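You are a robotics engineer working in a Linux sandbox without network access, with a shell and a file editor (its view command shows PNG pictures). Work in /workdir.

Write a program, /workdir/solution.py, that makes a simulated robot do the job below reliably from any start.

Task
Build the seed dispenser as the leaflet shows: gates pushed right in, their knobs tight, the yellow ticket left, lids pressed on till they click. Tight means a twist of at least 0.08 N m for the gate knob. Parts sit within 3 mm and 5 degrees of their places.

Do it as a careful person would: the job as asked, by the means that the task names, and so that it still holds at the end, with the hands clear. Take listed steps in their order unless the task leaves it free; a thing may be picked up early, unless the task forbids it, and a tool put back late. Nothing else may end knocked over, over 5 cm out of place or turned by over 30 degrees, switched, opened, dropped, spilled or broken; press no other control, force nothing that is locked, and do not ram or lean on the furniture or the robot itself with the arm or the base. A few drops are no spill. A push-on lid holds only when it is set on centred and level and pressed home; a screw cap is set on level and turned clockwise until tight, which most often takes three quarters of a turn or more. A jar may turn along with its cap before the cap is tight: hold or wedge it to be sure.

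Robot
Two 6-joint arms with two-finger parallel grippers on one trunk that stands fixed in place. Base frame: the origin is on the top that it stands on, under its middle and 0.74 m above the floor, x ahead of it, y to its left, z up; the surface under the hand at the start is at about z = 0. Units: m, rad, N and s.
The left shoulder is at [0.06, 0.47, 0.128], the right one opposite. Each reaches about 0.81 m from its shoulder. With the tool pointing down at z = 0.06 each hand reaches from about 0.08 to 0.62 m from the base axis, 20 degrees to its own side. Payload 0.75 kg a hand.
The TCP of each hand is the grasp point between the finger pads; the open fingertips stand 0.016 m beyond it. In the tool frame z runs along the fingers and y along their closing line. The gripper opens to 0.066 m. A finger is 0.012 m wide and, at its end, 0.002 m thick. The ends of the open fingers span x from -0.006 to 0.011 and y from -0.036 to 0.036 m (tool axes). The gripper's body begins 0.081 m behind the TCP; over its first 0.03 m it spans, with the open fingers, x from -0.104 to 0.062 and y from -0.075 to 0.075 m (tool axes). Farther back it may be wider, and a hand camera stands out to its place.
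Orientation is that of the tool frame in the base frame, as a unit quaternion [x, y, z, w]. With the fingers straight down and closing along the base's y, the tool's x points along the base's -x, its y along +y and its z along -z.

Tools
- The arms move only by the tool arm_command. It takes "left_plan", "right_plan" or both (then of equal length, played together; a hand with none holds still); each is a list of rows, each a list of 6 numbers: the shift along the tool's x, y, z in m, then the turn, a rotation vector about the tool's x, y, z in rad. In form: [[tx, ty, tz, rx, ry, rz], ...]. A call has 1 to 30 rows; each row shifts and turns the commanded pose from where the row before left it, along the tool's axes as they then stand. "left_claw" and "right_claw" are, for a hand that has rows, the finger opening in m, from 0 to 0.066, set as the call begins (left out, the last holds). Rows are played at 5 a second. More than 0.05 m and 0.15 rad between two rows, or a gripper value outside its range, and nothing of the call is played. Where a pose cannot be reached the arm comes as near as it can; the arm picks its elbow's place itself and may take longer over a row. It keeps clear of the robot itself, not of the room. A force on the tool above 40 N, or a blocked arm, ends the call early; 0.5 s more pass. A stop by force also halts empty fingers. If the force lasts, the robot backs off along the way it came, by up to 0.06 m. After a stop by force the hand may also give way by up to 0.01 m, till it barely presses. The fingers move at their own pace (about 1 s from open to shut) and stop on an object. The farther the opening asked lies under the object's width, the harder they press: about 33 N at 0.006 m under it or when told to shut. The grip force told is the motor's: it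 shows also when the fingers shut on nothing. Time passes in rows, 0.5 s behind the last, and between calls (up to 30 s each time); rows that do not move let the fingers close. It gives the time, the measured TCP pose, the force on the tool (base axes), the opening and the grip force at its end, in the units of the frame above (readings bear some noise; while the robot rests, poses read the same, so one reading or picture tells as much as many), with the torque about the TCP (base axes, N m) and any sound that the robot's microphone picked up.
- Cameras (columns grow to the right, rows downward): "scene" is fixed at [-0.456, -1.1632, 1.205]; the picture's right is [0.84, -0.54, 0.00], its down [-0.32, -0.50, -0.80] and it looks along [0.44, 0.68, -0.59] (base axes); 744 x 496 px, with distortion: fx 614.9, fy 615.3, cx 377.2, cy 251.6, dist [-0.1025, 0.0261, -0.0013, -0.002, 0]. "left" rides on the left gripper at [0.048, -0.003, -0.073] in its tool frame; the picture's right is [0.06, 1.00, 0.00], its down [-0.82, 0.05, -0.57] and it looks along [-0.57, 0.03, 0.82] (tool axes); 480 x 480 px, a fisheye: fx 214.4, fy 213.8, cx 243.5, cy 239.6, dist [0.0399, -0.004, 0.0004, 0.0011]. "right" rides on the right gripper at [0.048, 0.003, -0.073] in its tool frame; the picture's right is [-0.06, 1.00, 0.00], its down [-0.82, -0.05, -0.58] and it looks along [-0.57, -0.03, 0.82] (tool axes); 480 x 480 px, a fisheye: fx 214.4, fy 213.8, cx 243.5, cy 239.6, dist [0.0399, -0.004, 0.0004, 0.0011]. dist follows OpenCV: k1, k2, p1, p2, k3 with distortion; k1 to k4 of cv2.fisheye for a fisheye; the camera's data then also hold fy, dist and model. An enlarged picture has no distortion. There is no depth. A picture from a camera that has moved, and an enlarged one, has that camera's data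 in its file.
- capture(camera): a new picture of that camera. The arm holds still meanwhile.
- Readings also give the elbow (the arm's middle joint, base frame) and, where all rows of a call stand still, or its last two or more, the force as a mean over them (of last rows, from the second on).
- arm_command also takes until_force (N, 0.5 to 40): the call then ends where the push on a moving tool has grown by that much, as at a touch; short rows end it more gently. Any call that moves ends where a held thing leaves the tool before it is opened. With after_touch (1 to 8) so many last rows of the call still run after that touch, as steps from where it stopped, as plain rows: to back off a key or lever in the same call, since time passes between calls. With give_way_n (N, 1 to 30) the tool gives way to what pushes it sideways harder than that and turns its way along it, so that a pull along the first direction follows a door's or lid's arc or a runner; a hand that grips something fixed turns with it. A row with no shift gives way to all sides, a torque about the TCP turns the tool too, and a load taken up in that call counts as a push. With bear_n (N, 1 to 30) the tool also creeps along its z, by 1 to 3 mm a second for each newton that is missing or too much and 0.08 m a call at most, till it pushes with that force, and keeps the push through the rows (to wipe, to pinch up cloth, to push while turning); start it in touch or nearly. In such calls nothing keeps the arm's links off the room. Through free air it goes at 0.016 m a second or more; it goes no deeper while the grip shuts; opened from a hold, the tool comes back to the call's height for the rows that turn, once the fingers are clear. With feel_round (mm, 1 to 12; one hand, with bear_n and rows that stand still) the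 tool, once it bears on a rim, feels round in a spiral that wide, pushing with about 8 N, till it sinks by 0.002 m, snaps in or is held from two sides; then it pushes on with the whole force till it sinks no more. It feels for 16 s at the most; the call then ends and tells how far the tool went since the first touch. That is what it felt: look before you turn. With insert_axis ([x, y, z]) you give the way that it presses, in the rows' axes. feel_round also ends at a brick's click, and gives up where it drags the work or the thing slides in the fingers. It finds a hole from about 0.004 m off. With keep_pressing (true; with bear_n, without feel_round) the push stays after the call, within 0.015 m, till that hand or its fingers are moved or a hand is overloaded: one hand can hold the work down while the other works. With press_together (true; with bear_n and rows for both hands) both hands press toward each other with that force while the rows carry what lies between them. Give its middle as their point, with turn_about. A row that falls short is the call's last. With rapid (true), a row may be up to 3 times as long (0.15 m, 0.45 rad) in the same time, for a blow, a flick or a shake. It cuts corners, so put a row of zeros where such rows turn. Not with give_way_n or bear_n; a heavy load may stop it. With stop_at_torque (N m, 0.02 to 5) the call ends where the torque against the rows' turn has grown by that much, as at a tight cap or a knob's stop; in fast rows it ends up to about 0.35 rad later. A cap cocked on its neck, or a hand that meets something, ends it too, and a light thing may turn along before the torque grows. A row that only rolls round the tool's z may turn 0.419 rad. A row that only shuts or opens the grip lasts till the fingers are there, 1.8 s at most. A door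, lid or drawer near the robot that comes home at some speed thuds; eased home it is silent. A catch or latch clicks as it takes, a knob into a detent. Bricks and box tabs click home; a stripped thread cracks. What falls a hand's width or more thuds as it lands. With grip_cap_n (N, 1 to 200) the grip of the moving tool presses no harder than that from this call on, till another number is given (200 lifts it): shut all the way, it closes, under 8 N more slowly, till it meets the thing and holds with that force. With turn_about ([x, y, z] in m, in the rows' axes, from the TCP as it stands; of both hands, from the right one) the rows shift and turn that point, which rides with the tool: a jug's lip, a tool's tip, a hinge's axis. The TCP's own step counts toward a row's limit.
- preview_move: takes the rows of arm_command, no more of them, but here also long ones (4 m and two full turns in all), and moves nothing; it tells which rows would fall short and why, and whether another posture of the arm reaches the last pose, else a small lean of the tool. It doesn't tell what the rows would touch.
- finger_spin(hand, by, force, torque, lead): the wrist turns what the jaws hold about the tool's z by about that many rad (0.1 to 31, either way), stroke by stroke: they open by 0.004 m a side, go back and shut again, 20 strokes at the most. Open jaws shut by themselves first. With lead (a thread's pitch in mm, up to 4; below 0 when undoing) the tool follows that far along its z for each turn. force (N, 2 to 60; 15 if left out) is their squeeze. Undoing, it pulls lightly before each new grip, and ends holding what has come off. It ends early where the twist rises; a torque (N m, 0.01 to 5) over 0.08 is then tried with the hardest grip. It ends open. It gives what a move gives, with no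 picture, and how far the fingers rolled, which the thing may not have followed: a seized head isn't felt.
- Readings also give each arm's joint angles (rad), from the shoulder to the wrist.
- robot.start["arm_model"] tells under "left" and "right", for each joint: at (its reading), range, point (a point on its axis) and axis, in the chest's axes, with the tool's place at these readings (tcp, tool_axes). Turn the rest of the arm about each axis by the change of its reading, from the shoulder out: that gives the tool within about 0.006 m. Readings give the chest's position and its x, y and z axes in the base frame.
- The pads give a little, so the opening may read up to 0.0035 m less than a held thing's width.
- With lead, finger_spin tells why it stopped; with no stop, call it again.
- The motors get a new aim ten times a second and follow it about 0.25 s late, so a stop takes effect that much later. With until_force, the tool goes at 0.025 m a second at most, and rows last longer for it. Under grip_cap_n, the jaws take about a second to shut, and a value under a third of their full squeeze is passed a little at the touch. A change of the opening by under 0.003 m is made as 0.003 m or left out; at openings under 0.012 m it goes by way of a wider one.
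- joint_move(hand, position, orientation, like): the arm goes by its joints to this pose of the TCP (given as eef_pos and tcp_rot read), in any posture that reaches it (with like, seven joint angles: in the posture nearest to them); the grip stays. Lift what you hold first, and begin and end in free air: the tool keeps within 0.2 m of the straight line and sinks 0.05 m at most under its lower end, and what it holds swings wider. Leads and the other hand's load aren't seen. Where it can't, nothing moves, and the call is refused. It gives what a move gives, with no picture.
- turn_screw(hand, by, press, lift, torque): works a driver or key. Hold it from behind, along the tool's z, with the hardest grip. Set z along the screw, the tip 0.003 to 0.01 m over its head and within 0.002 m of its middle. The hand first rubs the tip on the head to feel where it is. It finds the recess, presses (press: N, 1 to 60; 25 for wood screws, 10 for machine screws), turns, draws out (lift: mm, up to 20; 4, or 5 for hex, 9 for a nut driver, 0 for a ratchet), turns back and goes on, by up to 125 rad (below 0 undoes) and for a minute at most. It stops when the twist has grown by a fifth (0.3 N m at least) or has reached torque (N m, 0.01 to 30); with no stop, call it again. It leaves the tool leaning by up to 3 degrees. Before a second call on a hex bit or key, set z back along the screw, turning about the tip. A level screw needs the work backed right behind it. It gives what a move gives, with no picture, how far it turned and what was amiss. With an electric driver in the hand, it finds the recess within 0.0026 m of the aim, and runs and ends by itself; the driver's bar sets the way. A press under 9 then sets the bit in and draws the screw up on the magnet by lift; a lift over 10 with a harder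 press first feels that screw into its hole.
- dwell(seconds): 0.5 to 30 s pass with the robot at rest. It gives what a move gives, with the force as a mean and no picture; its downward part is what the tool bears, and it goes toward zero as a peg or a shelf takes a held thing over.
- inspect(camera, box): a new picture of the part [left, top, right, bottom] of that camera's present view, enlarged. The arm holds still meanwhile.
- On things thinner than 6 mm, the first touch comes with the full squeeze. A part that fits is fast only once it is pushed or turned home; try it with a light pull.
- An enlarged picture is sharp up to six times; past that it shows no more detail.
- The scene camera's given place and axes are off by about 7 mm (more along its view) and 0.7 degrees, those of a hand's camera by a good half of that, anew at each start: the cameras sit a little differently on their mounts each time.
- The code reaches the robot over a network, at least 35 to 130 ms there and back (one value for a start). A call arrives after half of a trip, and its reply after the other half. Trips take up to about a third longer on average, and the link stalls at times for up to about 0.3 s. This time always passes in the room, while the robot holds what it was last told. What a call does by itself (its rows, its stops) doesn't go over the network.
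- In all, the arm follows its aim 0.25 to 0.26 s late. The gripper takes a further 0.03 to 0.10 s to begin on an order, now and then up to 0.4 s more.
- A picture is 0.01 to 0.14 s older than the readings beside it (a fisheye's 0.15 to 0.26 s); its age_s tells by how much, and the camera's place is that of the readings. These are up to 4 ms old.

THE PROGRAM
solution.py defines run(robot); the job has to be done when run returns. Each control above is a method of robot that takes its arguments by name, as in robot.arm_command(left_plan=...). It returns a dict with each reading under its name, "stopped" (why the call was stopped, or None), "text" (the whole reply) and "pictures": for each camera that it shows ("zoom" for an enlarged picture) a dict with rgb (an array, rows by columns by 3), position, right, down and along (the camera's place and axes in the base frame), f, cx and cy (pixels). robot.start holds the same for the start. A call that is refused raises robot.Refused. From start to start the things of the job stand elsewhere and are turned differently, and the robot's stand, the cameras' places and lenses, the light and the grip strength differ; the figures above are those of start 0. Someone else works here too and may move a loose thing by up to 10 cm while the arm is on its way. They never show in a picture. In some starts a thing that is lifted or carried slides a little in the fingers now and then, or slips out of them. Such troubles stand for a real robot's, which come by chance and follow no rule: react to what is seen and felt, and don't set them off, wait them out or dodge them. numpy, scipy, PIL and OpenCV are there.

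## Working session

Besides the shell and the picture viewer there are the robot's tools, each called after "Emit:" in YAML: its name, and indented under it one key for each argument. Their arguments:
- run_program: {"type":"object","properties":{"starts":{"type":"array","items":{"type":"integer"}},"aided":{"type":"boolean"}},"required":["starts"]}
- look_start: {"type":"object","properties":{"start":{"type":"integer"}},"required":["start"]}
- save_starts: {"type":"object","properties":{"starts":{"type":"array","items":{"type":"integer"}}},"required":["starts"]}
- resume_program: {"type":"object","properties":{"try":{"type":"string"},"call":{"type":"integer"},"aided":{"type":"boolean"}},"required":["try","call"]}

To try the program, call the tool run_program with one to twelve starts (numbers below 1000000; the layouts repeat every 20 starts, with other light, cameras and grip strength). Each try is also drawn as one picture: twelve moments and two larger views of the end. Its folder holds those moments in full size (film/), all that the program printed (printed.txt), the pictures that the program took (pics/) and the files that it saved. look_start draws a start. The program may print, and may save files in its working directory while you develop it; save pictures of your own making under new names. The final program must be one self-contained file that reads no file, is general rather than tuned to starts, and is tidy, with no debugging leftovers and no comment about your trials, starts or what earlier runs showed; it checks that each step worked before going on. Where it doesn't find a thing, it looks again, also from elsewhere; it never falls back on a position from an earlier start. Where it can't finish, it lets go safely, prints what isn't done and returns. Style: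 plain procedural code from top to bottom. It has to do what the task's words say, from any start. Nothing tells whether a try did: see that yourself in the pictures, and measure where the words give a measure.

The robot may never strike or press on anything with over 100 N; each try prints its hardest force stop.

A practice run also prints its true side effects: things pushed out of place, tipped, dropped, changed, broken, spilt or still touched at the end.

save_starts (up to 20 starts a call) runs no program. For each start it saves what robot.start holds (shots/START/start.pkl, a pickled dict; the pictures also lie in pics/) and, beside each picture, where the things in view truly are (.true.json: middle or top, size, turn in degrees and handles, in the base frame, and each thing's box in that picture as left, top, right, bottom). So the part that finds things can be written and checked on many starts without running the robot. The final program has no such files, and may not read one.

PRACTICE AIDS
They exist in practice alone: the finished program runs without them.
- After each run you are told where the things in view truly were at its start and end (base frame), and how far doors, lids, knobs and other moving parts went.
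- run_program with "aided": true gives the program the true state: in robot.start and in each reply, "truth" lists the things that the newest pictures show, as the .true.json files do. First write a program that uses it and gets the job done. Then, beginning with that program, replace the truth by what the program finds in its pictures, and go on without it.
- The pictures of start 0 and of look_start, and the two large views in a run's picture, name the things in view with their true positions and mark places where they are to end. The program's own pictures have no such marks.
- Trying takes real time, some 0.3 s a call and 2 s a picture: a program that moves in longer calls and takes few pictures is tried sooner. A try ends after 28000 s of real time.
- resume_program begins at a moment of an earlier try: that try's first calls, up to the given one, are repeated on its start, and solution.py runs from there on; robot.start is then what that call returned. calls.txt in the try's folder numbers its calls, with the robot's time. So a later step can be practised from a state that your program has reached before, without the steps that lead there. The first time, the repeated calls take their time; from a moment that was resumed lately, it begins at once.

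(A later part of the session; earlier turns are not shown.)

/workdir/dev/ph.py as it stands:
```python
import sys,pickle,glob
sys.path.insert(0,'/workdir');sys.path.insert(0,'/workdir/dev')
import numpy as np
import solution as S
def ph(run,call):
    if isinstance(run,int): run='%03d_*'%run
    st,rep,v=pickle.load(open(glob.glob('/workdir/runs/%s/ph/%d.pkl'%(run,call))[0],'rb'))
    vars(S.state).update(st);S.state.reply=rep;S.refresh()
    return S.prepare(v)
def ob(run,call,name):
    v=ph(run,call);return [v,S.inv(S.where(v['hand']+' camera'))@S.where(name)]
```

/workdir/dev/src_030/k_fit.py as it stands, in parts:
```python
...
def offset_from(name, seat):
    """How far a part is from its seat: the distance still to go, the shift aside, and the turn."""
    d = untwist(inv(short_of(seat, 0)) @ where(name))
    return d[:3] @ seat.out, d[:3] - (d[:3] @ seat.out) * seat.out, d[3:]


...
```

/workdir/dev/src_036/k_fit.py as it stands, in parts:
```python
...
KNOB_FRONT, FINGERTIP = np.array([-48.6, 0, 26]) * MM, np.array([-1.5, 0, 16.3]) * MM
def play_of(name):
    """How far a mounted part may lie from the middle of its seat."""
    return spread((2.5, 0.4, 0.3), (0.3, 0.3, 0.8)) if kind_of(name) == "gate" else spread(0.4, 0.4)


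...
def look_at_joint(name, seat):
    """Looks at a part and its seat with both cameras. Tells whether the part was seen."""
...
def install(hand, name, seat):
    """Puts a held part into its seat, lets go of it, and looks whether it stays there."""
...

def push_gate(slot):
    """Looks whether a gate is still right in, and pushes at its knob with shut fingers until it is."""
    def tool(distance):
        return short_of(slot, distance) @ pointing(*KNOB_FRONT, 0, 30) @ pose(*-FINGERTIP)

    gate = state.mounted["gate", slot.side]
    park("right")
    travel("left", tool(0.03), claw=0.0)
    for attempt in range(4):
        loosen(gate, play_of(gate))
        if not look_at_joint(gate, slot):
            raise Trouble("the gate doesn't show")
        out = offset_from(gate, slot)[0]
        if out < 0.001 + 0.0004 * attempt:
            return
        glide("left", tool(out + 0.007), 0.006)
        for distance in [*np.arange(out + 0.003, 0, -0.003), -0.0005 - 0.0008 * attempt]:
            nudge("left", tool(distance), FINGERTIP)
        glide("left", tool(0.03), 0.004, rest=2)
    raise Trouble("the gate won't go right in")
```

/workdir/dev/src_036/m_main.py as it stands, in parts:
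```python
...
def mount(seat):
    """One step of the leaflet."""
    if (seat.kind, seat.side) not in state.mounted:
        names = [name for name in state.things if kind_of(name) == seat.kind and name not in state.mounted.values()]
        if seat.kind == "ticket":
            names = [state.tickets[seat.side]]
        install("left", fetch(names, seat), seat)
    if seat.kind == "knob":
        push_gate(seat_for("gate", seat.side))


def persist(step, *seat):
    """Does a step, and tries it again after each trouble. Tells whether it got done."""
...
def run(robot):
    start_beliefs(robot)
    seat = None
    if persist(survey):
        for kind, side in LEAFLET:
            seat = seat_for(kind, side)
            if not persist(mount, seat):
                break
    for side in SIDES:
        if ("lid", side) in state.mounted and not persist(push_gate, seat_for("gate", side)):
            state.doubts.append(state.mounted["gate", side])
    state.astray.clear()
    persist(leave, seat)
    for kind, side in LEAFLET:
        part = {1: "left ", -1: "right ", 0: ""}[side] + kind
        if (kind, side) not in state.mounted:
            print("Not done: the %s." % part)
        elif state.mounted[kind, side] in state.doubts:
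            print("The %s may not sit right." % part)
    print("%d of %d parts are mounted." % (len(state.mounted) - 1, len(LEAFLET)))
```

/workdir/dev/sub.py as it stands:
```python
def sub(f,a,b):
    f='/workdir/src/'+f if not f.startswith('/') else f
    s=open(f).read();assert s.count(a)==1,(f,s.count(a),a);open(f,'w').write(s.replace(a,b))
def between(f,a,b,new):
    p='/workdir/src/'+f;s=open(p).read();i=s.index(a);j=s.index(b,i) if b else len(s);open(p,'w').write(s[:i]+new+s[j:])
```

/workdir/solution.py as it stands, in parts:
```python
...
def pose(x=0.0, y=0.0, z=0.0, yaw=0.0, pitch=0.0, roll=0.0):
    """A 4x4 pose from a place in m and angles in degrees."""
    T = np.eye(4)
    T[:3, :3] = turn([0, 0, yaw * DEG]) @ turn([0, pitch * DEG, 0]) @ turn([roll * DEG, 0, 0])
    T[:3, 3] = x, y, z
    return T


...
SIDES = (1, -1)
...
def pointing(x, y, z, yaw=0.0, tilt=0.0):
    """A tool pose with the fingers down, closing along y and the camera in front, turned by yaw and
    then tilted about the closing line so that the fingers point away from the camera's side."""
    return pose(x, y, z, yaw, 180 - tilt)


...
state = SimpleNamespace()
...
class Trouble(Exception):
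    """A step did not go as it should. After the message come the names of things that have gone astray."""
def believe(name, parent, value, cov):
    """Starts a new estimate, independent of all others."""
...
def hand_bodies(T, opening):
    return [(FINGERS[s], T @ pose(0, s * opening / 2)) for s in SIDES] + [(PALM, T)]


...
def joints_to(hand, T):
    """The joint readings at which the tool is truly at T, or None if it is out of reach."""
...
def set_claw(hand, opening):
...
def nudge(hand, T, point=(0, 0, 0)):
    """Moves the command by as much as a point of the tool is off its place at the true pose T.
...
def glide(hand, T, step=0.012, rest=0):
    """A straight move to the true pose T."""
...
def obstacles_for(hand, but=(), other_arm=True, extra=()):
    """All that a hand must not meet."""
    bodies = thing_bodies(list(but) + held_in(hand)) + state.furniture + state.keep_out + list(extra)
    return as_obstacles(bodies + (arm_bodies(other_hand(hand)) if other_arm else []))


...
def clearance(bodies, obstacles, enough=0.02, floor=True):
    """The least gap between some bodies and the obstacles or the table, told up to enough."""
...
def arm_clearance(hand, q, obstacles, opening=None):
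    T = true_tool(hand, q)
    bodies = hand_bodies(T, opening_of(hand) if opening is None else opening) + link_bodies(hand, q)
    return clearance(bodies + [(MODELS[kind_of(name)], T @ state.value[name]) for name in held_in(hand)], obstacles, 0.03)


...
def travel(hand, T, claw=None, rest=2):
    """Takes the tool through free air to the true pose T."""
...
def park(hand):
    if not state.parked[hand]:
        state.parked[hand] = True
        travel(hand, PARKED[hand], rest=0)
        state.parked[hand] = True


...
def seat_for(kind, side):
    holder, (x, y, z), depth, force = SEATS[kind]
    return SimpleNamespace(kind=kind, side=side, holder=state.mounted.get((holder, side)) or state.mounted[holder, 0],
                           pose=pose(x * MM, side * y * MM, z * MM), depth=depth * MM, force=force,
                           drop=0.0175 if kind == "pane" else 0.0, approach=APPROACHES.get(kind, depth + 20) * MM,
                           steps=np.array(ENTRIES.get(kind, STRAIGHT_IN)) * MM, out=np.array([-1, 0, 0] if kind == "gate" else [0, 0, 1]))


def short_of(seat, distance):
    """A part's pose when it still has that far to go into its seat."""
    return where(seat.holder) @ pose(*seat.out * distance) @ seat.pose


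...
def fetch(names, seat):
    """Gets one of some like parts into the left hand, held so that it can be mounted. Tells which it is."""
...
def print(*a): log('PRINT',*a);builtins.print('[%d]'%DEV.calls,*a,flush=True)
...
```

```bash
cd /workdir; cat dev/lg.sh dev/x1.py; dev/lg.sh 036_start72 640 666 200; grep -n "LOOK gate" runs/036_start7[3-9]/log.txt | awk -F: '{print $1, $3}' | cut -c6-120 | awk '{ if (substr($2,2)+0>600) print}' | head -90
```

```text
#!/bin/bash
# lg.sh RUN FROM TO
grep -v "stops so far" /workdir/runs/$1/log.txt | awk -F'[][ ]' -v a=$2 -v b=$3 '$2>=a && $2<=b' | cut -c1-${4:-200}
import sys;sys.path.insert(0,'/workdir/dev')
from ph import *
from PIL import Image
ims=[]
for a in sys.argv[1:]:
    run,c=a.split(':');v=ph(run,int(c));ims.append((255*(v['rgb']/255)**.8).astype(np.uint8)[::-1,::-1])
while len(ims)%4 and len(ims)>4: ims.append(ims[0]*0)
Image.fromarray(np.vstack([np.hstack(ims[i:i+4]) for i in range(0,len(ims),4)])).save('/tmp/a.png')
[640 822s]     roll 0.03 False go 0.6 aside [0. 0. 0.] turn [0. 0. 0.] Mz 0.16
[641 823s]     roll 0.03 False go 0.6 aside [0. 0. 0.] turn [0. 0. 0.] Mz 0.12
[642 824s]     roll 0.03 False go 0.6 aside [0. 0. 0.] turn [0. 0. 0.] Mz 0.16
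[643 825s]     roll 0.03 False go 0.6 aside [0. 0. 0.] turn [0. 0. 0.] Mz 0.15
[644 826s]     roll 0.03 False go 0.6 aside [0. 0. 0.] turn [0. 0. 0.] Mz 0.19
[645 826s]     roll 0.03 False go 0.6 aside [0. 0. 0.] turn [0. 0. 0.] Mz 0.18
[646 827s]     roll 0.03 False go 0.6 aside [0. 0. 0.] turn [0. 0. 0.] Mz 0.24
[653 833s]   accept #406 l foot m=0.49 n=1555 d [ 0.2  0.1  0.2 -0.   0.  -0. ] sd [0.7 0.7 0.5 0.2 0.2 0.2]
[653 833s]   accept #407 l gate 2 m=0.58 n=108 d [-0.6 -0.   0.6 -0.1 -0.  -0.5] sd [2.5 0.5 0.4 0.3 0.3 0.8]
[653 833s]   accept #408 l knob 1 m=0.63 n=114 d [ 1.2 -0.1 -0.6 -0.3 -1.  -0.2] sd [0.5 0.5 0.5 0.5 0.5 0.5]
[653 833s]   LOOK knob 1 True go -0.2 aside [ 0.7 -0.1  0. ] turn [-0.2 -0.5 -0.1]
[653 833s]   SITS knob 1 True () proud -0.1 go -0.2 aside [ 0.7 -0.1  0. ] turn [-0.2 -0.5 -0.1]
[656 838s]   accept #409 l foot m=0.50 n=589 d [ 2.3  0.7  0.7 -0.1 -0.6 -0.3] sd [1.4 1.4 1.1 0.3 0.3 0.3]
[656 838s]   accept #410 l spout 2 m=0.35 n=21 d [ 0.1 -0.1 -0.9  0.1 -0.  -0. ] sd [0.5 0.3 0.4 0.2 0.2 0.2]
[656 838s]   LOOK gate 2 False go 0.3 aside [ 0.  -0.1  0.2] turn [-0.1 -0.2 -0.4]
[656 838s] PRINT Trouble: the gate doesn't show.
[656 838s] RECOVER {'left': ([], 0.0), 'right': ([], 0.0658)} set()
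[656 838s] CHECKPOINT trouble call 656 real 1508 cpu 91
[663 846s] STEP knob -1
[665 848s]   accept #412 l foot m=0.51 n=594 d [ 0.8 -0.2  0.1 -0.2 -0.2 -0.1] sd [0.5 0.4 0.3 0.2 0.2 0.2]
[665 848s]   NO MATCH #413 l ['spout 2'] (np.float64(0.33), 21)
[665 848s]   LOOK gate 2 False go 0.3 aside [ 0.  -0.1  0.2] turn [-0.1 -0.2 -0.4]
[665 848s] PRINT Trouble: the gate doesn't show.
[665 848s] RECOVER {'left': ([], 0.0), 'right': ([], 0.0658)} set()
[665 848s] CHECKPOINT trouble call 665 real 1520 cpu 91
036_start73/log.txt [653 846s]   LOOK gate 1 True go 1.2 aside [0.  1.1 4.2] turn [-0.1  4.1 -2.5]
036_start73/log.txt [659 853s]   LOOK gate 1 True go -0.5 aside [0.  0.8 4.2] turn [-0.1  4.2 -2.3]
036_start73/log.txt [797 1085s]   LOOK gate 2 True go -3.0 aside [0.  0.9 6. ] turn [-0.3  1.  -1.9]
036_start73/log.txt [1255 1700s]   LOOK gate 2 True go 3.5 aside [0.  0.6 4.8] turn [-2.6  4.8 -1.3]
036_start73/log.txt [1262 1708s]   LOOK gate 2 False go 3.2 aside [0.  0.6 4.9] turn [-2.6  4.8 -1.3]
036_start73/log.txt [1271 1718s]   LOOK gate 2 True go 2.6 aside [0.  1.1 4.1] turn [-2.4  5.3 -2.2]
036_start73/log.txt [1277 1725s]   LOOK gate 2 False go 2.5 aside [0.  1.1 4.1] turn [-2.4  5.3 -2.2]
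036_start73/log.txt [1286 1736s]   LOOK gate 2 True go 4.1 aside [ 0.   1.6 11.7] turn [ 0.6 11.2 -2.8]
036_start73/log.txt [1293 1744s]   LOOK gate 2 True go 6.2 aside [ 0.   1.4 12.1] turn [ 0.  11.7 -2.5]
036_start73/log.txt [1301 1753s]   LOOK gate 2 True go 9.3 aside [ 0.   1.4 12.7] turn [-0.4 12.2 -2.4]
036_start73/log.txt [1310 1762s]   LOOK gate 2 True go 10.5 aside [ 0.   1.4 13. ] turn [-0.5 12.6 -2.4]
036_start73/log.txt [1327 1780s]   LOOK gate 2 True go 5.1 aside [ 0.   0.8 11.3] turn [-0.5 12.  -2.2]
036_start73/log.txt [1334 1788s]   LOOK gate 2 True go 6.9 aside [ 0.   0.7 11.9] turn [-0.5 12.  -2.2]
036_start73/log.txt [1342 1797s]   LOOK gate 2 True go 8.6 aside [ 0.   0.8 12.4] turn [-0.6 12.2 -2.2]
036_start73/log.txt [1350 1806s]   LOOK gate 2 True go 8.8 aside [ 0.   0.7 12.5] turn [-0.8 12.3 -2.2]
036_start73/log.txt [1366 1824s]   LOOK gate 2 True go 5.1 aside [ 0.   0.5 11.4] turn [-0.7 12.  -2.1]
036_start73/log.txt [1373 1832s]   LOOK gate 2 True go 10.6 aside [ 0.   0.4 12.9] turn [-0.8 12.4 -2.2]
036_start73/log.txt [1382 1841s]   LOOK gate 2 True go 10.9 aside [ 0.   0.3 12.9] turn [-1.  12.7 -2.1]
036_start73/log.txt [1391 1850s]   LOOK gate 2 True go 8.4 aside [ 0.   0.1 12.1] turn [-1.  12.5 -2.1]
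036_start73/log.txt [1407 1868s]   LOOK gate 2 True go 3.5 aside [ 0. -2. 11.] turn [-0.2 11.8 -1.4]
036_start73/log.txt [1414 1876s]   LOOK gate 2 True go 6.1 aside [ 0.  -2.  11.8] turn [-0.1 11.9 -1.5]
036_start73/log.txt [1422 1885s]   LOOK gate 2 True go 5.2 aside [ 0.  -2.3 11.7] turn [-0.1 11.9 -1.6]
036_start73/log.txt [1429 1893s]   LOOK gate 2 True go 8.5 aside [ 0.  -2.4 12.4] turn [-0.5 12.2 -1.6]
036_start73/log.txt [1445 1910s]   LOOK gate 2 True go 2.4 aside [ 0.  -2.9 10.9] turn [-0.7 11.7 -2.5]
036_start73/log.txt [1451 1918s]   LOOK gate 2 True go 5.0 aside [ 0.  -3.  11.5] turn [-0.7 11.8 -2.6]
036_start73/log.txt [1458 1925s]   LOOK gate 2 True go 6.5 aside [ 0.  -3.2 12. ] turn [-0.4 11.9 -2.7]
036_start73/log.txt [1466 1934s]   LOOK gate 2 True go 9.5 aside [ 0.  -3.3 12.6] turn [-0.3 12.5 -2.3]
036_start73/log.txt [1476 1946s]   LOOK gate 1 True go 5.5 aside [ 0.  -0.1 11.1] turn [-0.2 12.  -1.5]
036_start73/log.txt [1483 1954s]   LOOK gate 1 True go 6.4 aside [ 0.  -0.2 11.5] turn [-0.3 12.5 -1.4]
036_start73/log.txt [1491 1962s]   LOOK gate 1 True go 7.0 aside [ 0.  -0.2 11.6] turn [-0.3 12.8 -1.3]
036_start73/log.txt [1499 1971s]   LOOK gate 1 True go 6.8 aside [ 0.  -0.2 11.7] turn [-0.7 12.9 -1.2]
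036_start73/log.txt [1515 1989s]   LOOK gate 1 True go -0.9 aside [ 0.  -0.9  9.6] turn [-0.5 12.6 -0.9]
036_start74/log.txt [609 805s]   LOOK gate 2 True go -4.3 aside [0.  0.2 3.9] turn [-0.3  2.5 -1.7]
036_start74/log.txt [734 1029s]   LOOK gate 1 True go 1.0 aside [ 0.  -0.2  5.4] turn [ 0.9  2.4 -1.2]
036_start74/log.txt [740 1036s]   LOOK gate 1 True go 1.3 aside [ 0.  -0.4  5.1] turn [ 0.5  2.9 -1.2]
036_start74/log.txt [1190 1654s]   LOOK gate 1 False go 1.3 aside [ 0.  -0.4  5.1] turn [ 0.5  2.9 -1.2]
036_start74/log.txt [1199 1665s]   LOOK gate 1 True go 0.8 aside [ 0.  -0.5  4.9] turn [ 0.7  3.3 -0.9]
036_start74/log.txt [1201 1669s]   LOOK gate 2 False go -4.3 aside [0.  0.1 3.9] turn [-0.3  2.5 -1.6]
036_start74/log.txt [1210 1679s]   LOOK gate 2 True go -4.7 aside [ 0.  -0.1  3.6] turn [-0.2  2.9 -1.4]
036_start75/log.txt [649 902s]   LOOK gate 1 True go 1.0 aside [0.  2.2 5.1] turn [ 0.   2.7 -2.6]
036_start75/log.txt [773 1123s]   LOOK gate 2 True go -2.9 aside [0.  0.3 1.8] turn [ 1.1  4.8 -1.5]
036_start75/log.txt [1299 1870s]   LOOK gate 2 True go -5.7 aside [0.  0.7 2.5] turn [ 1.2  4.7 -2.2]
036_start75/log.txt [1301 1874s]   LOOK gate 1 False go 0.9 aside [0.  2.1 5.1] turn [ 0.   2.8 -2.6]
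036_start75/log.txt [1310 1885s]   LOOK gate 1 False go 0.9 aside [0.  2.1 5.1] turn [ 0.   2.8 -2.6]
036_start75/log.txt [1319 1896s]   LOOK gate 1 False go 0.9 aside [0.  2.1 5.1] turn [ 0.   2.8 -2.6]
036_start75/log.txt [1328 1907s]   LOOK gate 1 False go 0.9 aside [0.  2.1 5.1] turn [ 0.   2.8 -2.6]
036_start75/log.txt [1337 1918s]   LOOK gate 1 False go 0.9 aside [0.  2.1 5.1] turn [ 0.   2.8 -2.6]
036_start75/log.txt [1346 1929s]   LOOK gate 1 True go -0.2 aside [ 0.  -0.1  3.3] turn [-1.1  6.3 -1.1]
036_start76/log.txt [638 831s]   LOOK gate 1 True go -3.5 aside [0.  1.  3.1] turn [-0.6  3.8 -2.1]
036_start76/log.txt [783 1068s]   LOOK gate 2 False go 0.3 aside [0.  0.4 0.2] turn [-0.1 -0.  -1.2]
036_start76/log.txt [792 1078s]   LOOK gate 2 False go 0.4 aside [0.  0.4 0.2] turn [-0.1 -0.  -1.2]
036_start76/log.txt [801 1088s]   LOOK gate 2 True go -0.6 aside [0.  0.2 2.8] turn [ 1.2  4.6 -3. ]
036_start76/log.txt [1282 1729s]   LOOK gate 2 True go -5.2 aside [0.  0.5 4.7] turn [-0.   2.7 -3.4]
036_start76/log.txt [1284 1732s]   LOOK gate 1 True go -3.9 aside [0.  1.1 2.9] turn [-0.8  3.8 -2.2]
036_start77/log.txt [610 808s]   LOOK gate 1 False go 1.3 aside [0.  0.  0.2] turn [-0.  -0.1 -0.4]
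036_start77/log.txt [619 819s]   LOOK gate 1 True go 3.6 aside [0.  1.  3.6] turn [-1.   4.9 -1.5]
036_start77/log.txt [626 826s]   LOOK gate 1 False go 3.5 aside [0.  0.9 3.6] turn [-1.   5.  -1.4]
036_start77/log.txt [635 836s]   LOOK gate 1 True go 3.9 aside [0.  1.2 3.3] turn [-1.6  5.5 -1.4]
036_start77/log.txt [642 844s]   LOOK gate 1 False go 3.9 aside [0.  1.2 3.6] turn [-1.6  5.5 -1.5]
036_start77/log.txt [651 854s]   LOOK gate 1 True go 4.5 aside [0.  1.4 3.9] turn [-2.   5.6 -1.1]
036_start77/log.txt [658 861s]   LOOK gate 1 False go 4.5 aside [0.  1.4 3.8] turn [-2.   5.6 -1.1]
036_start77/log.txt [667 871s]   LOOK gate 1 True go 4.1 aside [0.  1.5 3.5] turn [-2.   5.6 -0.6]
036_start77/log.txt [674 879s]   LOOK gate 1 True go 2.7 aside [0.  1.4 3.5] turn [-1.9  5.6  0.3]
036_start77/log.txt [680 885s]   LOOK gate 1 True go 1.8 aside [0.  1.5 3.9] turn [-2.   4.9 -0.4]
036_start77/log.txt [686 892s]   LOOK gate 1 False go 1.8 aside [0.  1.5 3.9] turn [-2.   5.  -0.5]
036_start77/log.txt [695 902s]   LOOK gate 1 True go 2.2 aside [0.  2.8 3.7] turn [-4.   4.5 -0.3]
036_start77/log.txt [701 909s]   LOOK gate 1 True go -0.0 aside [0.  2.7 4.1] turn [-4.1  4.   0.5]
036_start77/log.txt [830 1127s]   LOOK gate 2 True go 0.8 aside [0.  0.7 6.9] turn [ 0.   1.5 -2.5]
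036_start77/log.txt [1279 1746s]   LOOK gate 2 True go 5.4 aside [ 0.  -0.5  5.4] turn [-0.1  4.1 -2. ]
036_start77/log.txt [1286 1754s]   LOOK gate 2 False go 5.2 aside [ 0.  -0.5  5.5] turn [-0.1  4.1 -2. ]
036_start77/log.txt [1295 1765s]   LOOK gate 2 True go 5.4 aside [ 0.  -0.7  5.9] turn [ 0.2  4.1 -1.7]
036_start77/log.txt [1302 1773s]   LOOK gate 2 True go 8.2 aside [ 0.  -0.6 11.4] turn [ 0.9 12.4 -1.9]
036_start77/log.txt [1310 1782s]   LOOK gate 2 True go 8.6 aside [ 0.  -0.6 11.3] turn [ 0.5 12.7 -1.7]
036_start77/log.txt [1318 1790s]   LOOK gate 2 True go 7.7 aside [ 0.  -0.6 11.1] turn [ 0.7 12.6 -1.8]
036_start77/log.txt [1334 1809s]   LOOK gate 2 True go 5.0 aside [ 0.  -0.6 10.4] turn [ 0.5 12.6 -1.4]
036_start77/log.txt [1341 1817s]   LOOK gate 2 True go 7.7 aside [ 0.  -0.6 11.2] turn [ 0.1 12.5 -1.2]
036_start77/log.txt [1349 1826s]   LOOK gate 2 True go 6.8 aside [ 0.  -0.6 10.9] turn [-0.  12.4 -1.2]
036_start77/log.txt [1357 1834s]   LOOK gate 2 True go 7.0 aside [ 0.  -0.6 11. ] turn [ 0.1 12.6 -1.2]
036_start77/log.txt [1373 1853s]   LOOK gate 2 True go 6.1 aside [ 0.  -0.6 10.8] turn [ 0.1 12.6 -0.9]
036_start77/log.txt [1381 1862s]   LOOK gate 2 True go 6.9 aside [ 0.  -0.6 11. ] turn [-0.1 12.9 -0.7]
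036_start77/log.txt [1389 1871s]   LOOK gate 2 True go 6.8 aside [ 0.  -0.4 10.9] turn [-0.1 12.7 -1. ]
036_start77/log.txt [1397 1879s]   LOOK gate 2 True go 6.2 aside [ 0.  -0.4 10.8] turn [-0.  12.8 -0.8]
036_start77/log.txt [1413 1898s]   LOOK gate 2 True go 6.2 aside [ 0.  -0.4 10.7] turn [-0.  12.7 -0.8]
036_start77/log.txt [1421 1907s]   LOOK gate 2 True go 6.4 aside [ 0.  -0.4 10.8] turn [-0.  12.7 -0.6]
036_start77/log.txt [1429 1915s]   LOOK gate 2 True go 7.0 aside [ 0.  -0.3 11. ] turn [-0.1 12.7 -0.7]
036_start77/log.txt [1437 1924s]   LOOK gate 2 True go 7.6 aside [ 0.  -0.2 11.3] turn [-0.1 12.8 -0.8]
036_start77/log.txt [1453 1942s]   LOOK gate 2 True go 4.7 aside [ 0.  -0.1 10.4] turn [-0.2 12.5 -0.6]
036_start77/log.txt [1460 1950s]   LOOK gate 2 True go 6.9 aside [ 0.   0.2 11. ] turn [-0.3 12.5 -0.8]
036_start77/log.txt [1468 1959s]   LOOK gate 2 True go 8.7 aside [ 0.   0.3 11.6] turn [-0.2 12.7 -0.8]
036_start77/log.txt [1476 1968s]   LOOK gate 2 True go 8.6 aside [ 0.   0.3 11.6] turn [-0.1 12.8 -0.8]
```

```bash
cd /workdir; python dev/x1.py 036_start72:653 036_start72:656 036_start73:653 036_start73:1255 036_start73:1286 036_start74:1199 036_start75:1301 036_start77:610
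```

```text
(no output)
```

View /tmp/a.png

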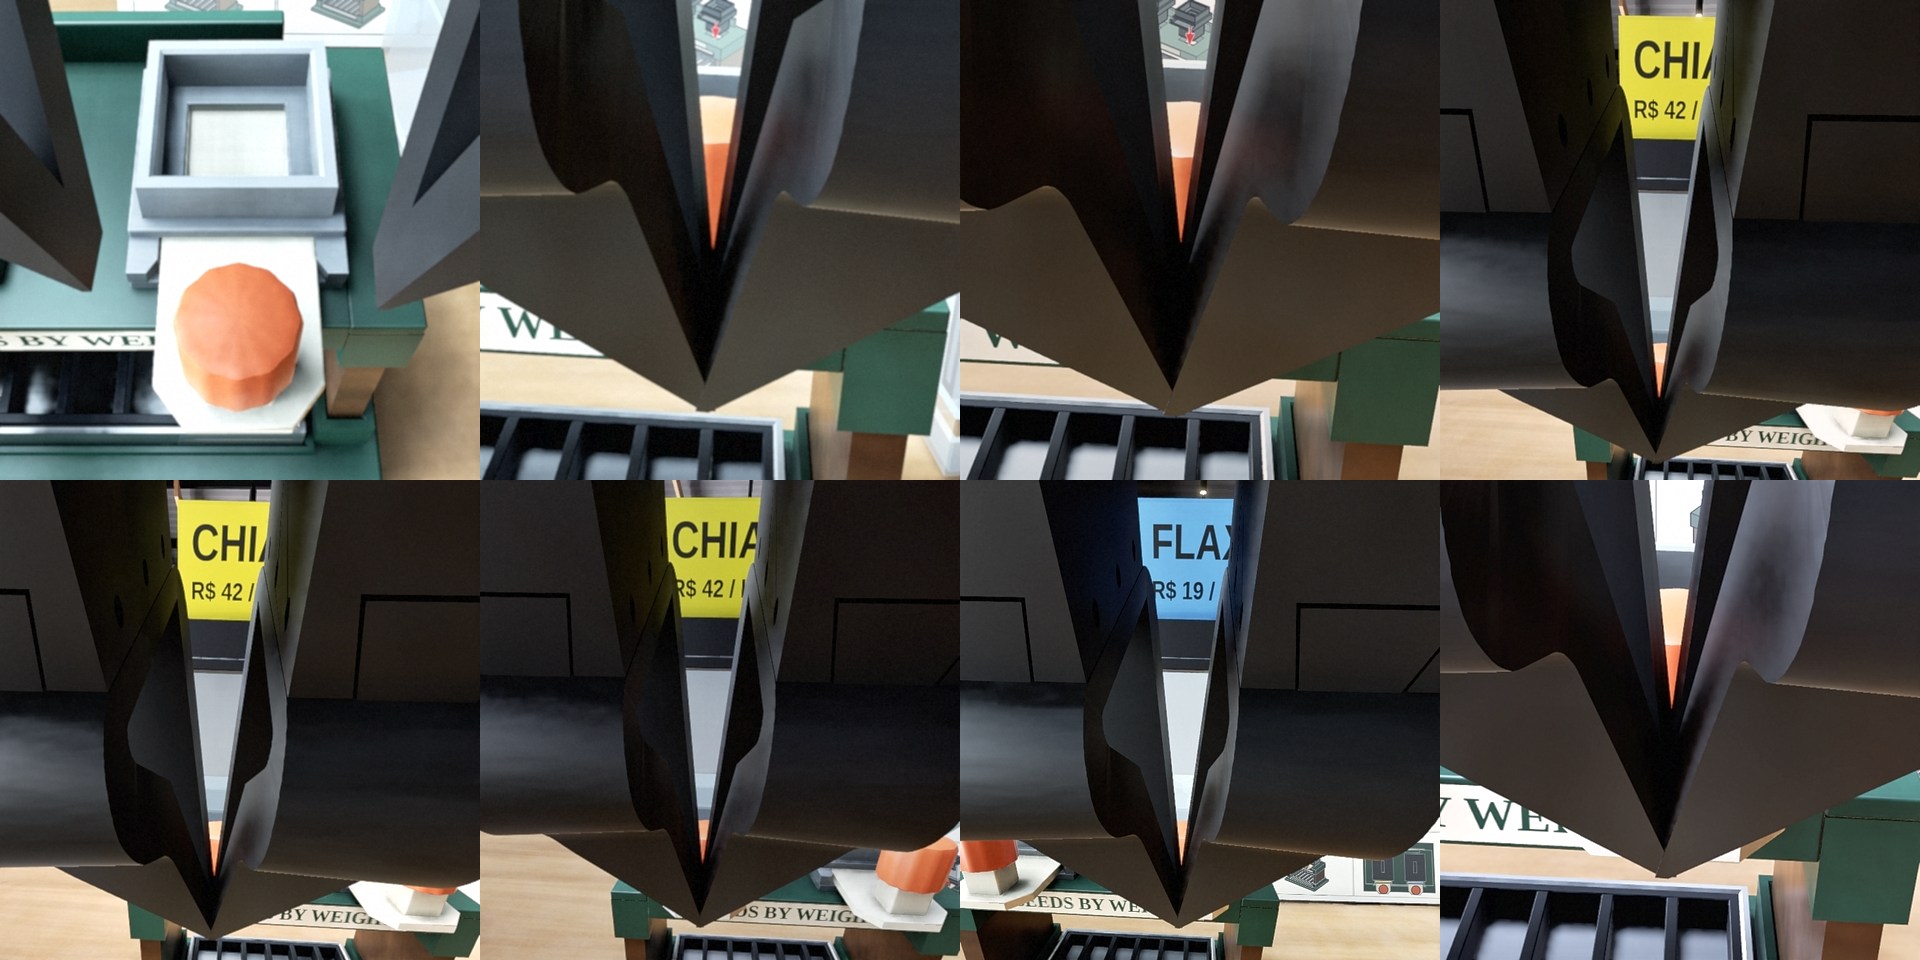

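```bash
cd /workdir; cat dev/sub.py dev/ph.py; cat /tmp/w/cases.py /tmp/w/col.py; ls /tmp/w; sed -n 1,40p dev/plan_test.py
```

```text
def sub(f,a,b):
    f='/workdir/src/'+f if not f.startswith('/') else f
    s=open(f).read();assert s.count(a)==1,(f,s.count(a),a);open(f,'w').write(s.replace(a,b))
def between(f,a,b,new):
    p='/workdir/src/'+f;s=open(p).read();i=s.index(a);j=s.index(b,i) if b else len(s);open(p,'w').write(s[:i]+new+s[j:])
import sys,pickle,glob
sys.path.insert(0,'/workdir');sys.path.insert(0,'/workdir/dev')
import numpy as np
import solution as S
def ph(run,call):
    if isinstance(run,int): run='%03d_*'%run
    st,rep,v=pickle.load(open(glob.glob('/workdir/runs/%s/ph/%d.pkl'%(run,call))[0],'rb'))
    vars(S.state).update(st);S.state.reply=rep;S.refresh()
    return S.prepare(v)
def ob(run,call,name):
    v=ph(run,call);return [v,S.inv(S.where(v['hand']+' camera'))@S.where(name)]
import re,glob,os
def cases(pat='034_*'):
    out=[]
    for d in sorted(glob.glob('/workdir/runs/'+pat)):
        cur=None
        for l in open(d+'/log.txt'):
            m=re.match(r'\[(\d+) \d+s\] (.*)',l)
            if not m: continue
            c,t=int(m[1]),m[2]
            if t.startswith('FIND AGAIN'): cur=dict(run=os.path.basename(d),name=re.match(r'FIND AGAIN ([a-z]+( \d)?)',t)[1],wide=[],close=[],conf=[],found=None,truth=None,at=c);out.append(cur)
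            elif cur and t.startswith('STRAY'): cur['wide' if ' 0.12 ' in t else 'close'].append(c)
            elif cur and t.startswith('CONFIRM'): cur['conf'].append((cur['close'][-1],c))
            elif cur and t.startswith('FOUND'): cur['found']=t[t.index('['):]
            elif cur and t.startswith('TRUTH'): cur['truth']=t[t.index('['):].strip()
    return out
if __name__=='__main__':
    for i,c in enumerate(cases()): print(i,c['run'][4:],c['name'],'w',c['wide'][:3],len(c['wide']),'cf',c['conf'][-2:],(c['found'] or '').replace('. ',' ').replace('  ',' '),re.sub(r"'size': \[.*?\], |[{}']|centre: ",'',c['truth'] or '').replace('  ',' ')[:70])
import sys;sys.path.insert(0,'/workdir/dev')
from ph import *
from solution import *
from PIL import Image
def outline(view,model,T,mask,val=1):
    X=carry(inv(view['eye'])@T,model['points'])
    X=X[X[:,2]>0.01]
    if len(X)>2: cv2.fillConvexPoly(mask,cv2.convexHull(project(view,X).clip(-3000,3000).astype(np.int32)),val)
def foreign(view,but):
    hand=view['hand']
    known=np.zeros((480,480),np.uint8)
    for m,T in thing_bodies(but)+state.furniture+arm_bodies(hand)[:3]+arm_bodies(other_hand(hand)): outline(view,m,T,known)
    v,u=np.mgrid[:480,:480]
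    rays=np.dstack([(u-view['cx'])/view['f'],(v-view['cy'])/view['f'],np.ones((480,480))])@view['eye'][:3,:3].T
    at=view['eye'][:3,3]+rays*(view['eye'][2,3]/(-rays[...,2:]).clip(1e-3))
    table=(np.abs(at[...,0]-0.35)<0.42)&(np.abs(at[...,1]-0.05)<0.6)
    free=table&(cv2.dilate(known,np.ones((7,7)))==0)
    t=cv2.GaussianBlur(np.log(view['rgb'].astype(np.float32)+10),(0,0),1.2)
    c=t@np.array([[1,-.5],[0,1],[-1,-.5]],np.float32)
    c0=np.median(c[free],0)
    return c,c0,free
if __name__=='__main__':
    ims=[]
    for a in sys.argv[1:]:
        run,c,n=a.split(':');v=ph(run,int(c));n=n.replace('_',' ');anchor(v,[n],6);v=placed(v)
        c,c0,free=foreign(v,[n]);print(a,c0)
        f=(c[...,0]<0.5*c0[0])|(np.abs(c[...,1]-c0[1])>0.2)
        im=v['rgb'].copy();im[~free]//=3;im[f&free]=im[f&free]//2+np.array([0,0,127],np.uint8)
        ims.append(im[::-1,::-1])
    Image.fromarray(np.vstack([np.hstack(ims[i:i+4]) for i in range(0,len(ims),4)])).resize((1600,400*len(ims)//4)).save('/tmp/a.png')
cases.py
col.py
e1.py
e10.py
e2.py
e3.py
e4.py
e5.py
e6.py
e7.py
e8.py
e9.py
f1.py
fh.txt
fs.txt
g1.py
h1.py
k1.py
l.txt
log.txt
m1.py
m2.py
m3.py
m4.py
mv.py
o1.txt
o2.txt
ov
p52.py
pole.py
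s1.py
s2.py
s3.py
t1.py
t2.py
t3.py
import sys;sys.path.insert(0,'/workdir/dev')
from mock import *
import glob,re
out=[]
S.sense=lambda *a,**k:.8
S.sense_together=lambda *a,**k:.8
S.photograph=lambda h,*a:dict(hand=h)
S.weight0=S.weight_on_joints;S.SAG_LIFTING=S.SAG_LOWERING=S.SAG_RESTING=0
oc=S.close_on
def gd(g):
    T=g.tool@inv(PINCH);return 'z%d:%d/%d'%(T[2,3]*1e3,round(np.degrees(np.arctan2(T[1,1],T[0,1]))-90+180)%360-180,g.tilt)
def co(h,n,g,t): state.robot.o[h]=g.width;sc=S.set_claw;S.set_claw=lambda h,o:sc(h,g.width);oc(h,n,g,t);S.set_claw=sc;out.append('%s:%s(%s)'%(h[0],n.replace(' ','')[:3]+n[-1],gd(g)))
S.close_on=co
S.press=lambda *a:None
S.screw_on=lambda h,n,s:S.glide(h,tool_for(n,s,0))
S.click_on=lambda h,n,s:S.glide(h,tool_for(n,s,0))
S.slack=lambda h,c:np.zeros(6)
S.sits_right=lambda *a:True
pd=S.put_down
def p(h,n,T): out.append('@%d,%d,%d%s'%(*show(T)[[0,1,5]],'' if stands(T) else 'L'));pd(h,n,T)
S.put_down=p
lj=S.look_at_joint
def l(n,s):
    if state.parked['right'] and kind_of(n)!='knob': out.append('NOWATCH')
    return lj(n,s)
S.look_at_joint=l
wd=S.wander
def w(*a): r=wd(*a);out.append('RRT:'+'/'.join(f.name for f in traceback.extract_stack()[-4:-2])+(str(len(r)) if r else '!'));return r
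S.wander=w
def survey_ck(n):
    for d in sorted(glob.glob('/workdir/runs/0[23]*_start%d'%n)+glob.glob('/workdir/runs/0[23]*_start%d'%(n+20)),reverse=True):
        try: m=re.search(r'CHECKPOINT survey call (\d+)',open(d+'/log.txt').read())
        except Exception: continue
        if m and int(m.group(1))<200: return d+'/ck/%s.pkl'%m.group(1)
def load(n):
    r=from_ck(survey_ck(n));state.unsure=set()
    for k,v in dict(astray=set(),clicked=False,doubts=[],tickets={1:'ticket 1',-1:'ticket 2'}).items(): vars(state).setdefault(k,v)
    return r
def skip(first):
    for kind,side in LEAFLET[:first]:
```

```bash
cd /workdir; python - <<'E'
import sys;sys.path.insert(0,'dev')
from sub import *
between('k_fit.py','def push_gate(slot):',None,'''def push_gate(slot):
    """Looks whether a gate is still right in, and pushes at its knob with shut fingers until it is."""
    def tool(distance):
        return short_of(slot, distance) @ pointing(*KNOB_FRONT, -35, 25) @ pose(*-FINGERTIP)

    gate = state.mounted["gate", slot.side]
    park("right")
    travel("left", tool(0.035), claw=0.066)
    for attempt in range(4):
        believe(gate, slot.holder, slot.pose, play_of(gate))
        seen = look_at_joint(gate, slot)
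        out = offset_from(gate, slot)[0] if seen else 0.01
        if out < 0.001 + 0.0004 * attempt:
            return
        set_claw("left", 0.0)
        glide("left", tool(out + 0.007), 0.006)
        for distance in [*np.arange(out + 0.003, 0, -0.003), -0.001 - 0.0007 * attempt]:
            nudge("left", tool(distance), FINGERTIP)
        glide("left", tool(0.035), 0.004, rest=2)
        set_claw("left", 0.066)
    raise Trouble("the gate won't go right in")


''')
sub('m_main.py','''        install("left", fetch(names, seat), seat)
    if seat.kind == "knob":
        push_gate(seat_for("gate", seat.side))
''','''        install("left", fetch(names, seat), seat)
''')
sub('m_main.py','''            if not persist(mount, seat):
                break
''','''            if not persist(mount, seat):
                break
            if kind == "knob":
                persist(push_gate, seat_for("gate", side))
''')
E
dev/build.sh; cat dev/mock.py | head -40; cat > /tmp/w/pg.py <<'E'
import sys;sys.path.insert(0,'/workdir/dev')
from ph import *
from solution import *
for run,c in (('036_start74',1199),('036_start75',1301),('036_start79',1331),('036_start73',1255)):
    ph(run,c)
    for side in SIDES:
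        slot=seat_for('gate',side);ob=obstacles_for('left',other_arm=False);r=[]
        for yaw,tilt in ((0,30),(-35,25),(-35,15),(-35,30),(-45,25),(-25,25)):
            tool=lambda d:short_of(slot,d)@pointing(*KNOB_FRONT,yaw,tilt)@pose(*-FINGERTIP)
            q=joints_to('left',tool(.035));q2=joints_to('left',tool(0))
            r.append('%d/%d: %.0f %.0f'%(yaw,tilt,1e3*arm_clearance('left',q,ob,.066),1e3*clearance(hand_bodies(tool(0),0)[2:],ob,.03)))
        print(run,side,r)
E
python /tmp/w/pg.py
```

```text
# kinematic stand-in for the robot, to test the planning offline
import sys,pickle,json,traceback,time
sys.path.insert(0,'/workdir')
import numpy as np
import solution as S
from solution import *
class Mock:
    class Refused(Exception): pass
    def __init__(s,n):
        s.start=pickle.load(open('/workdir/shots/%d/start.pkl'%n,'rb'));s.q={h:read_joints(s.start,h) for h in HANDS};s.T={h:tool_at(h,s.q[h]) for h in HANDS};s.o={h:.066 for h in HANDS};s.t=0;s.calls=0;s.pics=0
    def reply(s):
        r={'stopped':None,'text':'','clock':s.t}
        for h in HANDS:
            q=joints_for(h,s.T[h]);q=s.q[h] if q is None else q;s.q[h]=q
            r.update({h+'_joint angles':np.insert(q,2,0),h+'_eef_pos':s.T[h][:3,3],h+'_opening':s.o[h],h+'_force':[0,0,0],h+'_moment':[0,0,0]})
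        return r
    def arm_command(s,**a):
        s.calls+=1;s.t+=.6
        for h in HANDS:
            assert len(a.get(h+'_plan',[]))<=30
            for row in a.get(h+'_plan',[]):
                assert np.linalg.norm(row[:3])<.05 and np.linalg.norm(row[3:])<.15,row
                s.T[h]=s.T[h]@twist(np.array(row));s.t+=.2
            if h+'_claw' in a: s.o[h]=a[h+'_claw']
        return s.reply()
    def inspect(s,camera,box):
        s.pics+=1;assert box[2]>box[0] and box[3]>box[1]
        return {'pictures':{'zoom':dict(rgb=np.full((480,480,3),100,np.uint8),f=400,cx=240,cy=400)}}
NAMES={'dispenser foot':'foot','bin bracket':'bracket','spill pan':'pan','spill grid':'grid','side panel':'panel','spout housing':'spout','slide gate':'gate','seed hopper':'hopper','hopper pane':'pane','chia price ticket':'ticket 1','flax price ticket':'ticket 2'}
def setup(n):
    r=Mock(n);start_beliefs(r);refresh();state.parked={h:False for h in HANDS};state.unknown=[]
    tr=json.load(open('/workdir/shots/%d/pics/000_scene.true.json'%n))['things'];by={}
    for t in tr: by.setdefault(NAMES.get(t['name'],t['name']),[]).append(pose(t['centre'][0],t['centre'][1],0,t['yaw']+90))
    for k in('foot','pan','grid','bracket'): enter(k,by[k][0])
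    for k,dx in(('spout',.005),('gate',0),('hopper',.0047)):
        for i,T in enumerate(by[k]): enter('%s %d'%(k,i+1),T@pose(dx))
    T=by['panel'][0].copy();T[:3,3]=(by['panel'][0][:3,3]+by['panel'][1][:3,3])/2;enter('block',T)
    enter('rack',by['ticket 1'][0]@pose(.06))
    g=min(by['gate'],key=lambda T:T[1,3])[:3,3]
    for i in(1,2): enter('lid %d'%i,pose(g[0]-.03,g[1]-.02-.08*i,0,0));enter('knob %d'%i,pose(g[0]-.05+.05*i-.05,g[1]-.27,0,0))
036_start74 1 ['0/30: 30 26', '-35/25: 20 16', '-35/15: 18 9', '-35/30: 20 19', '-45/25: 16 14', '-25/25: 25 18']
036_start74 -1 ['0/30: 30 26', '-35/25: 24 6', '-35/15: 17 -2', '-35/30: 24 10', '-45/25: 18 -3', '-25/25: 28 15']
036_start75 1 ['0/30: 30 26', '-35/25: 25 17', '-35/15: 18 9', '-35/30: 25 22', '-45/25: 19 16', '-25/25: 29 17']
036_start75 -1 ['0/30: 30 26', '-35/25: 18 6', '-35/15: 18 -1', '-35/30: 19 10', '-45/25: 14 -4', '-25/25: 24 15']
036_start79 1 ['0/30: 30 27', '-35/25: 23 17', '-35/15: 18 9', '-35/30: 23 20', '-45/25: 18 14', '-25/25: 27 17']
036_start79 -1 ['0/30: 30 26', '-35/25: 21 6', '-35/15: 17 -2', '-35/30: 21 10', '-45/25: 16 -4', '-25/25: 25 14']
036_start73 1 ['0/30: 30 26', '-35/25: 22 16', '-35/15: 18 8', '-35/30: 22 19', '-45/25: 17 13', '-25/25: 27 17']
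036_start73 -1 ['0/30: 30 26', '-35/25: 21 6', '-35/15: 18 -1', '-35/30: 21 11', '-45/25: 15 -3', '-25/25: 25 15']
```

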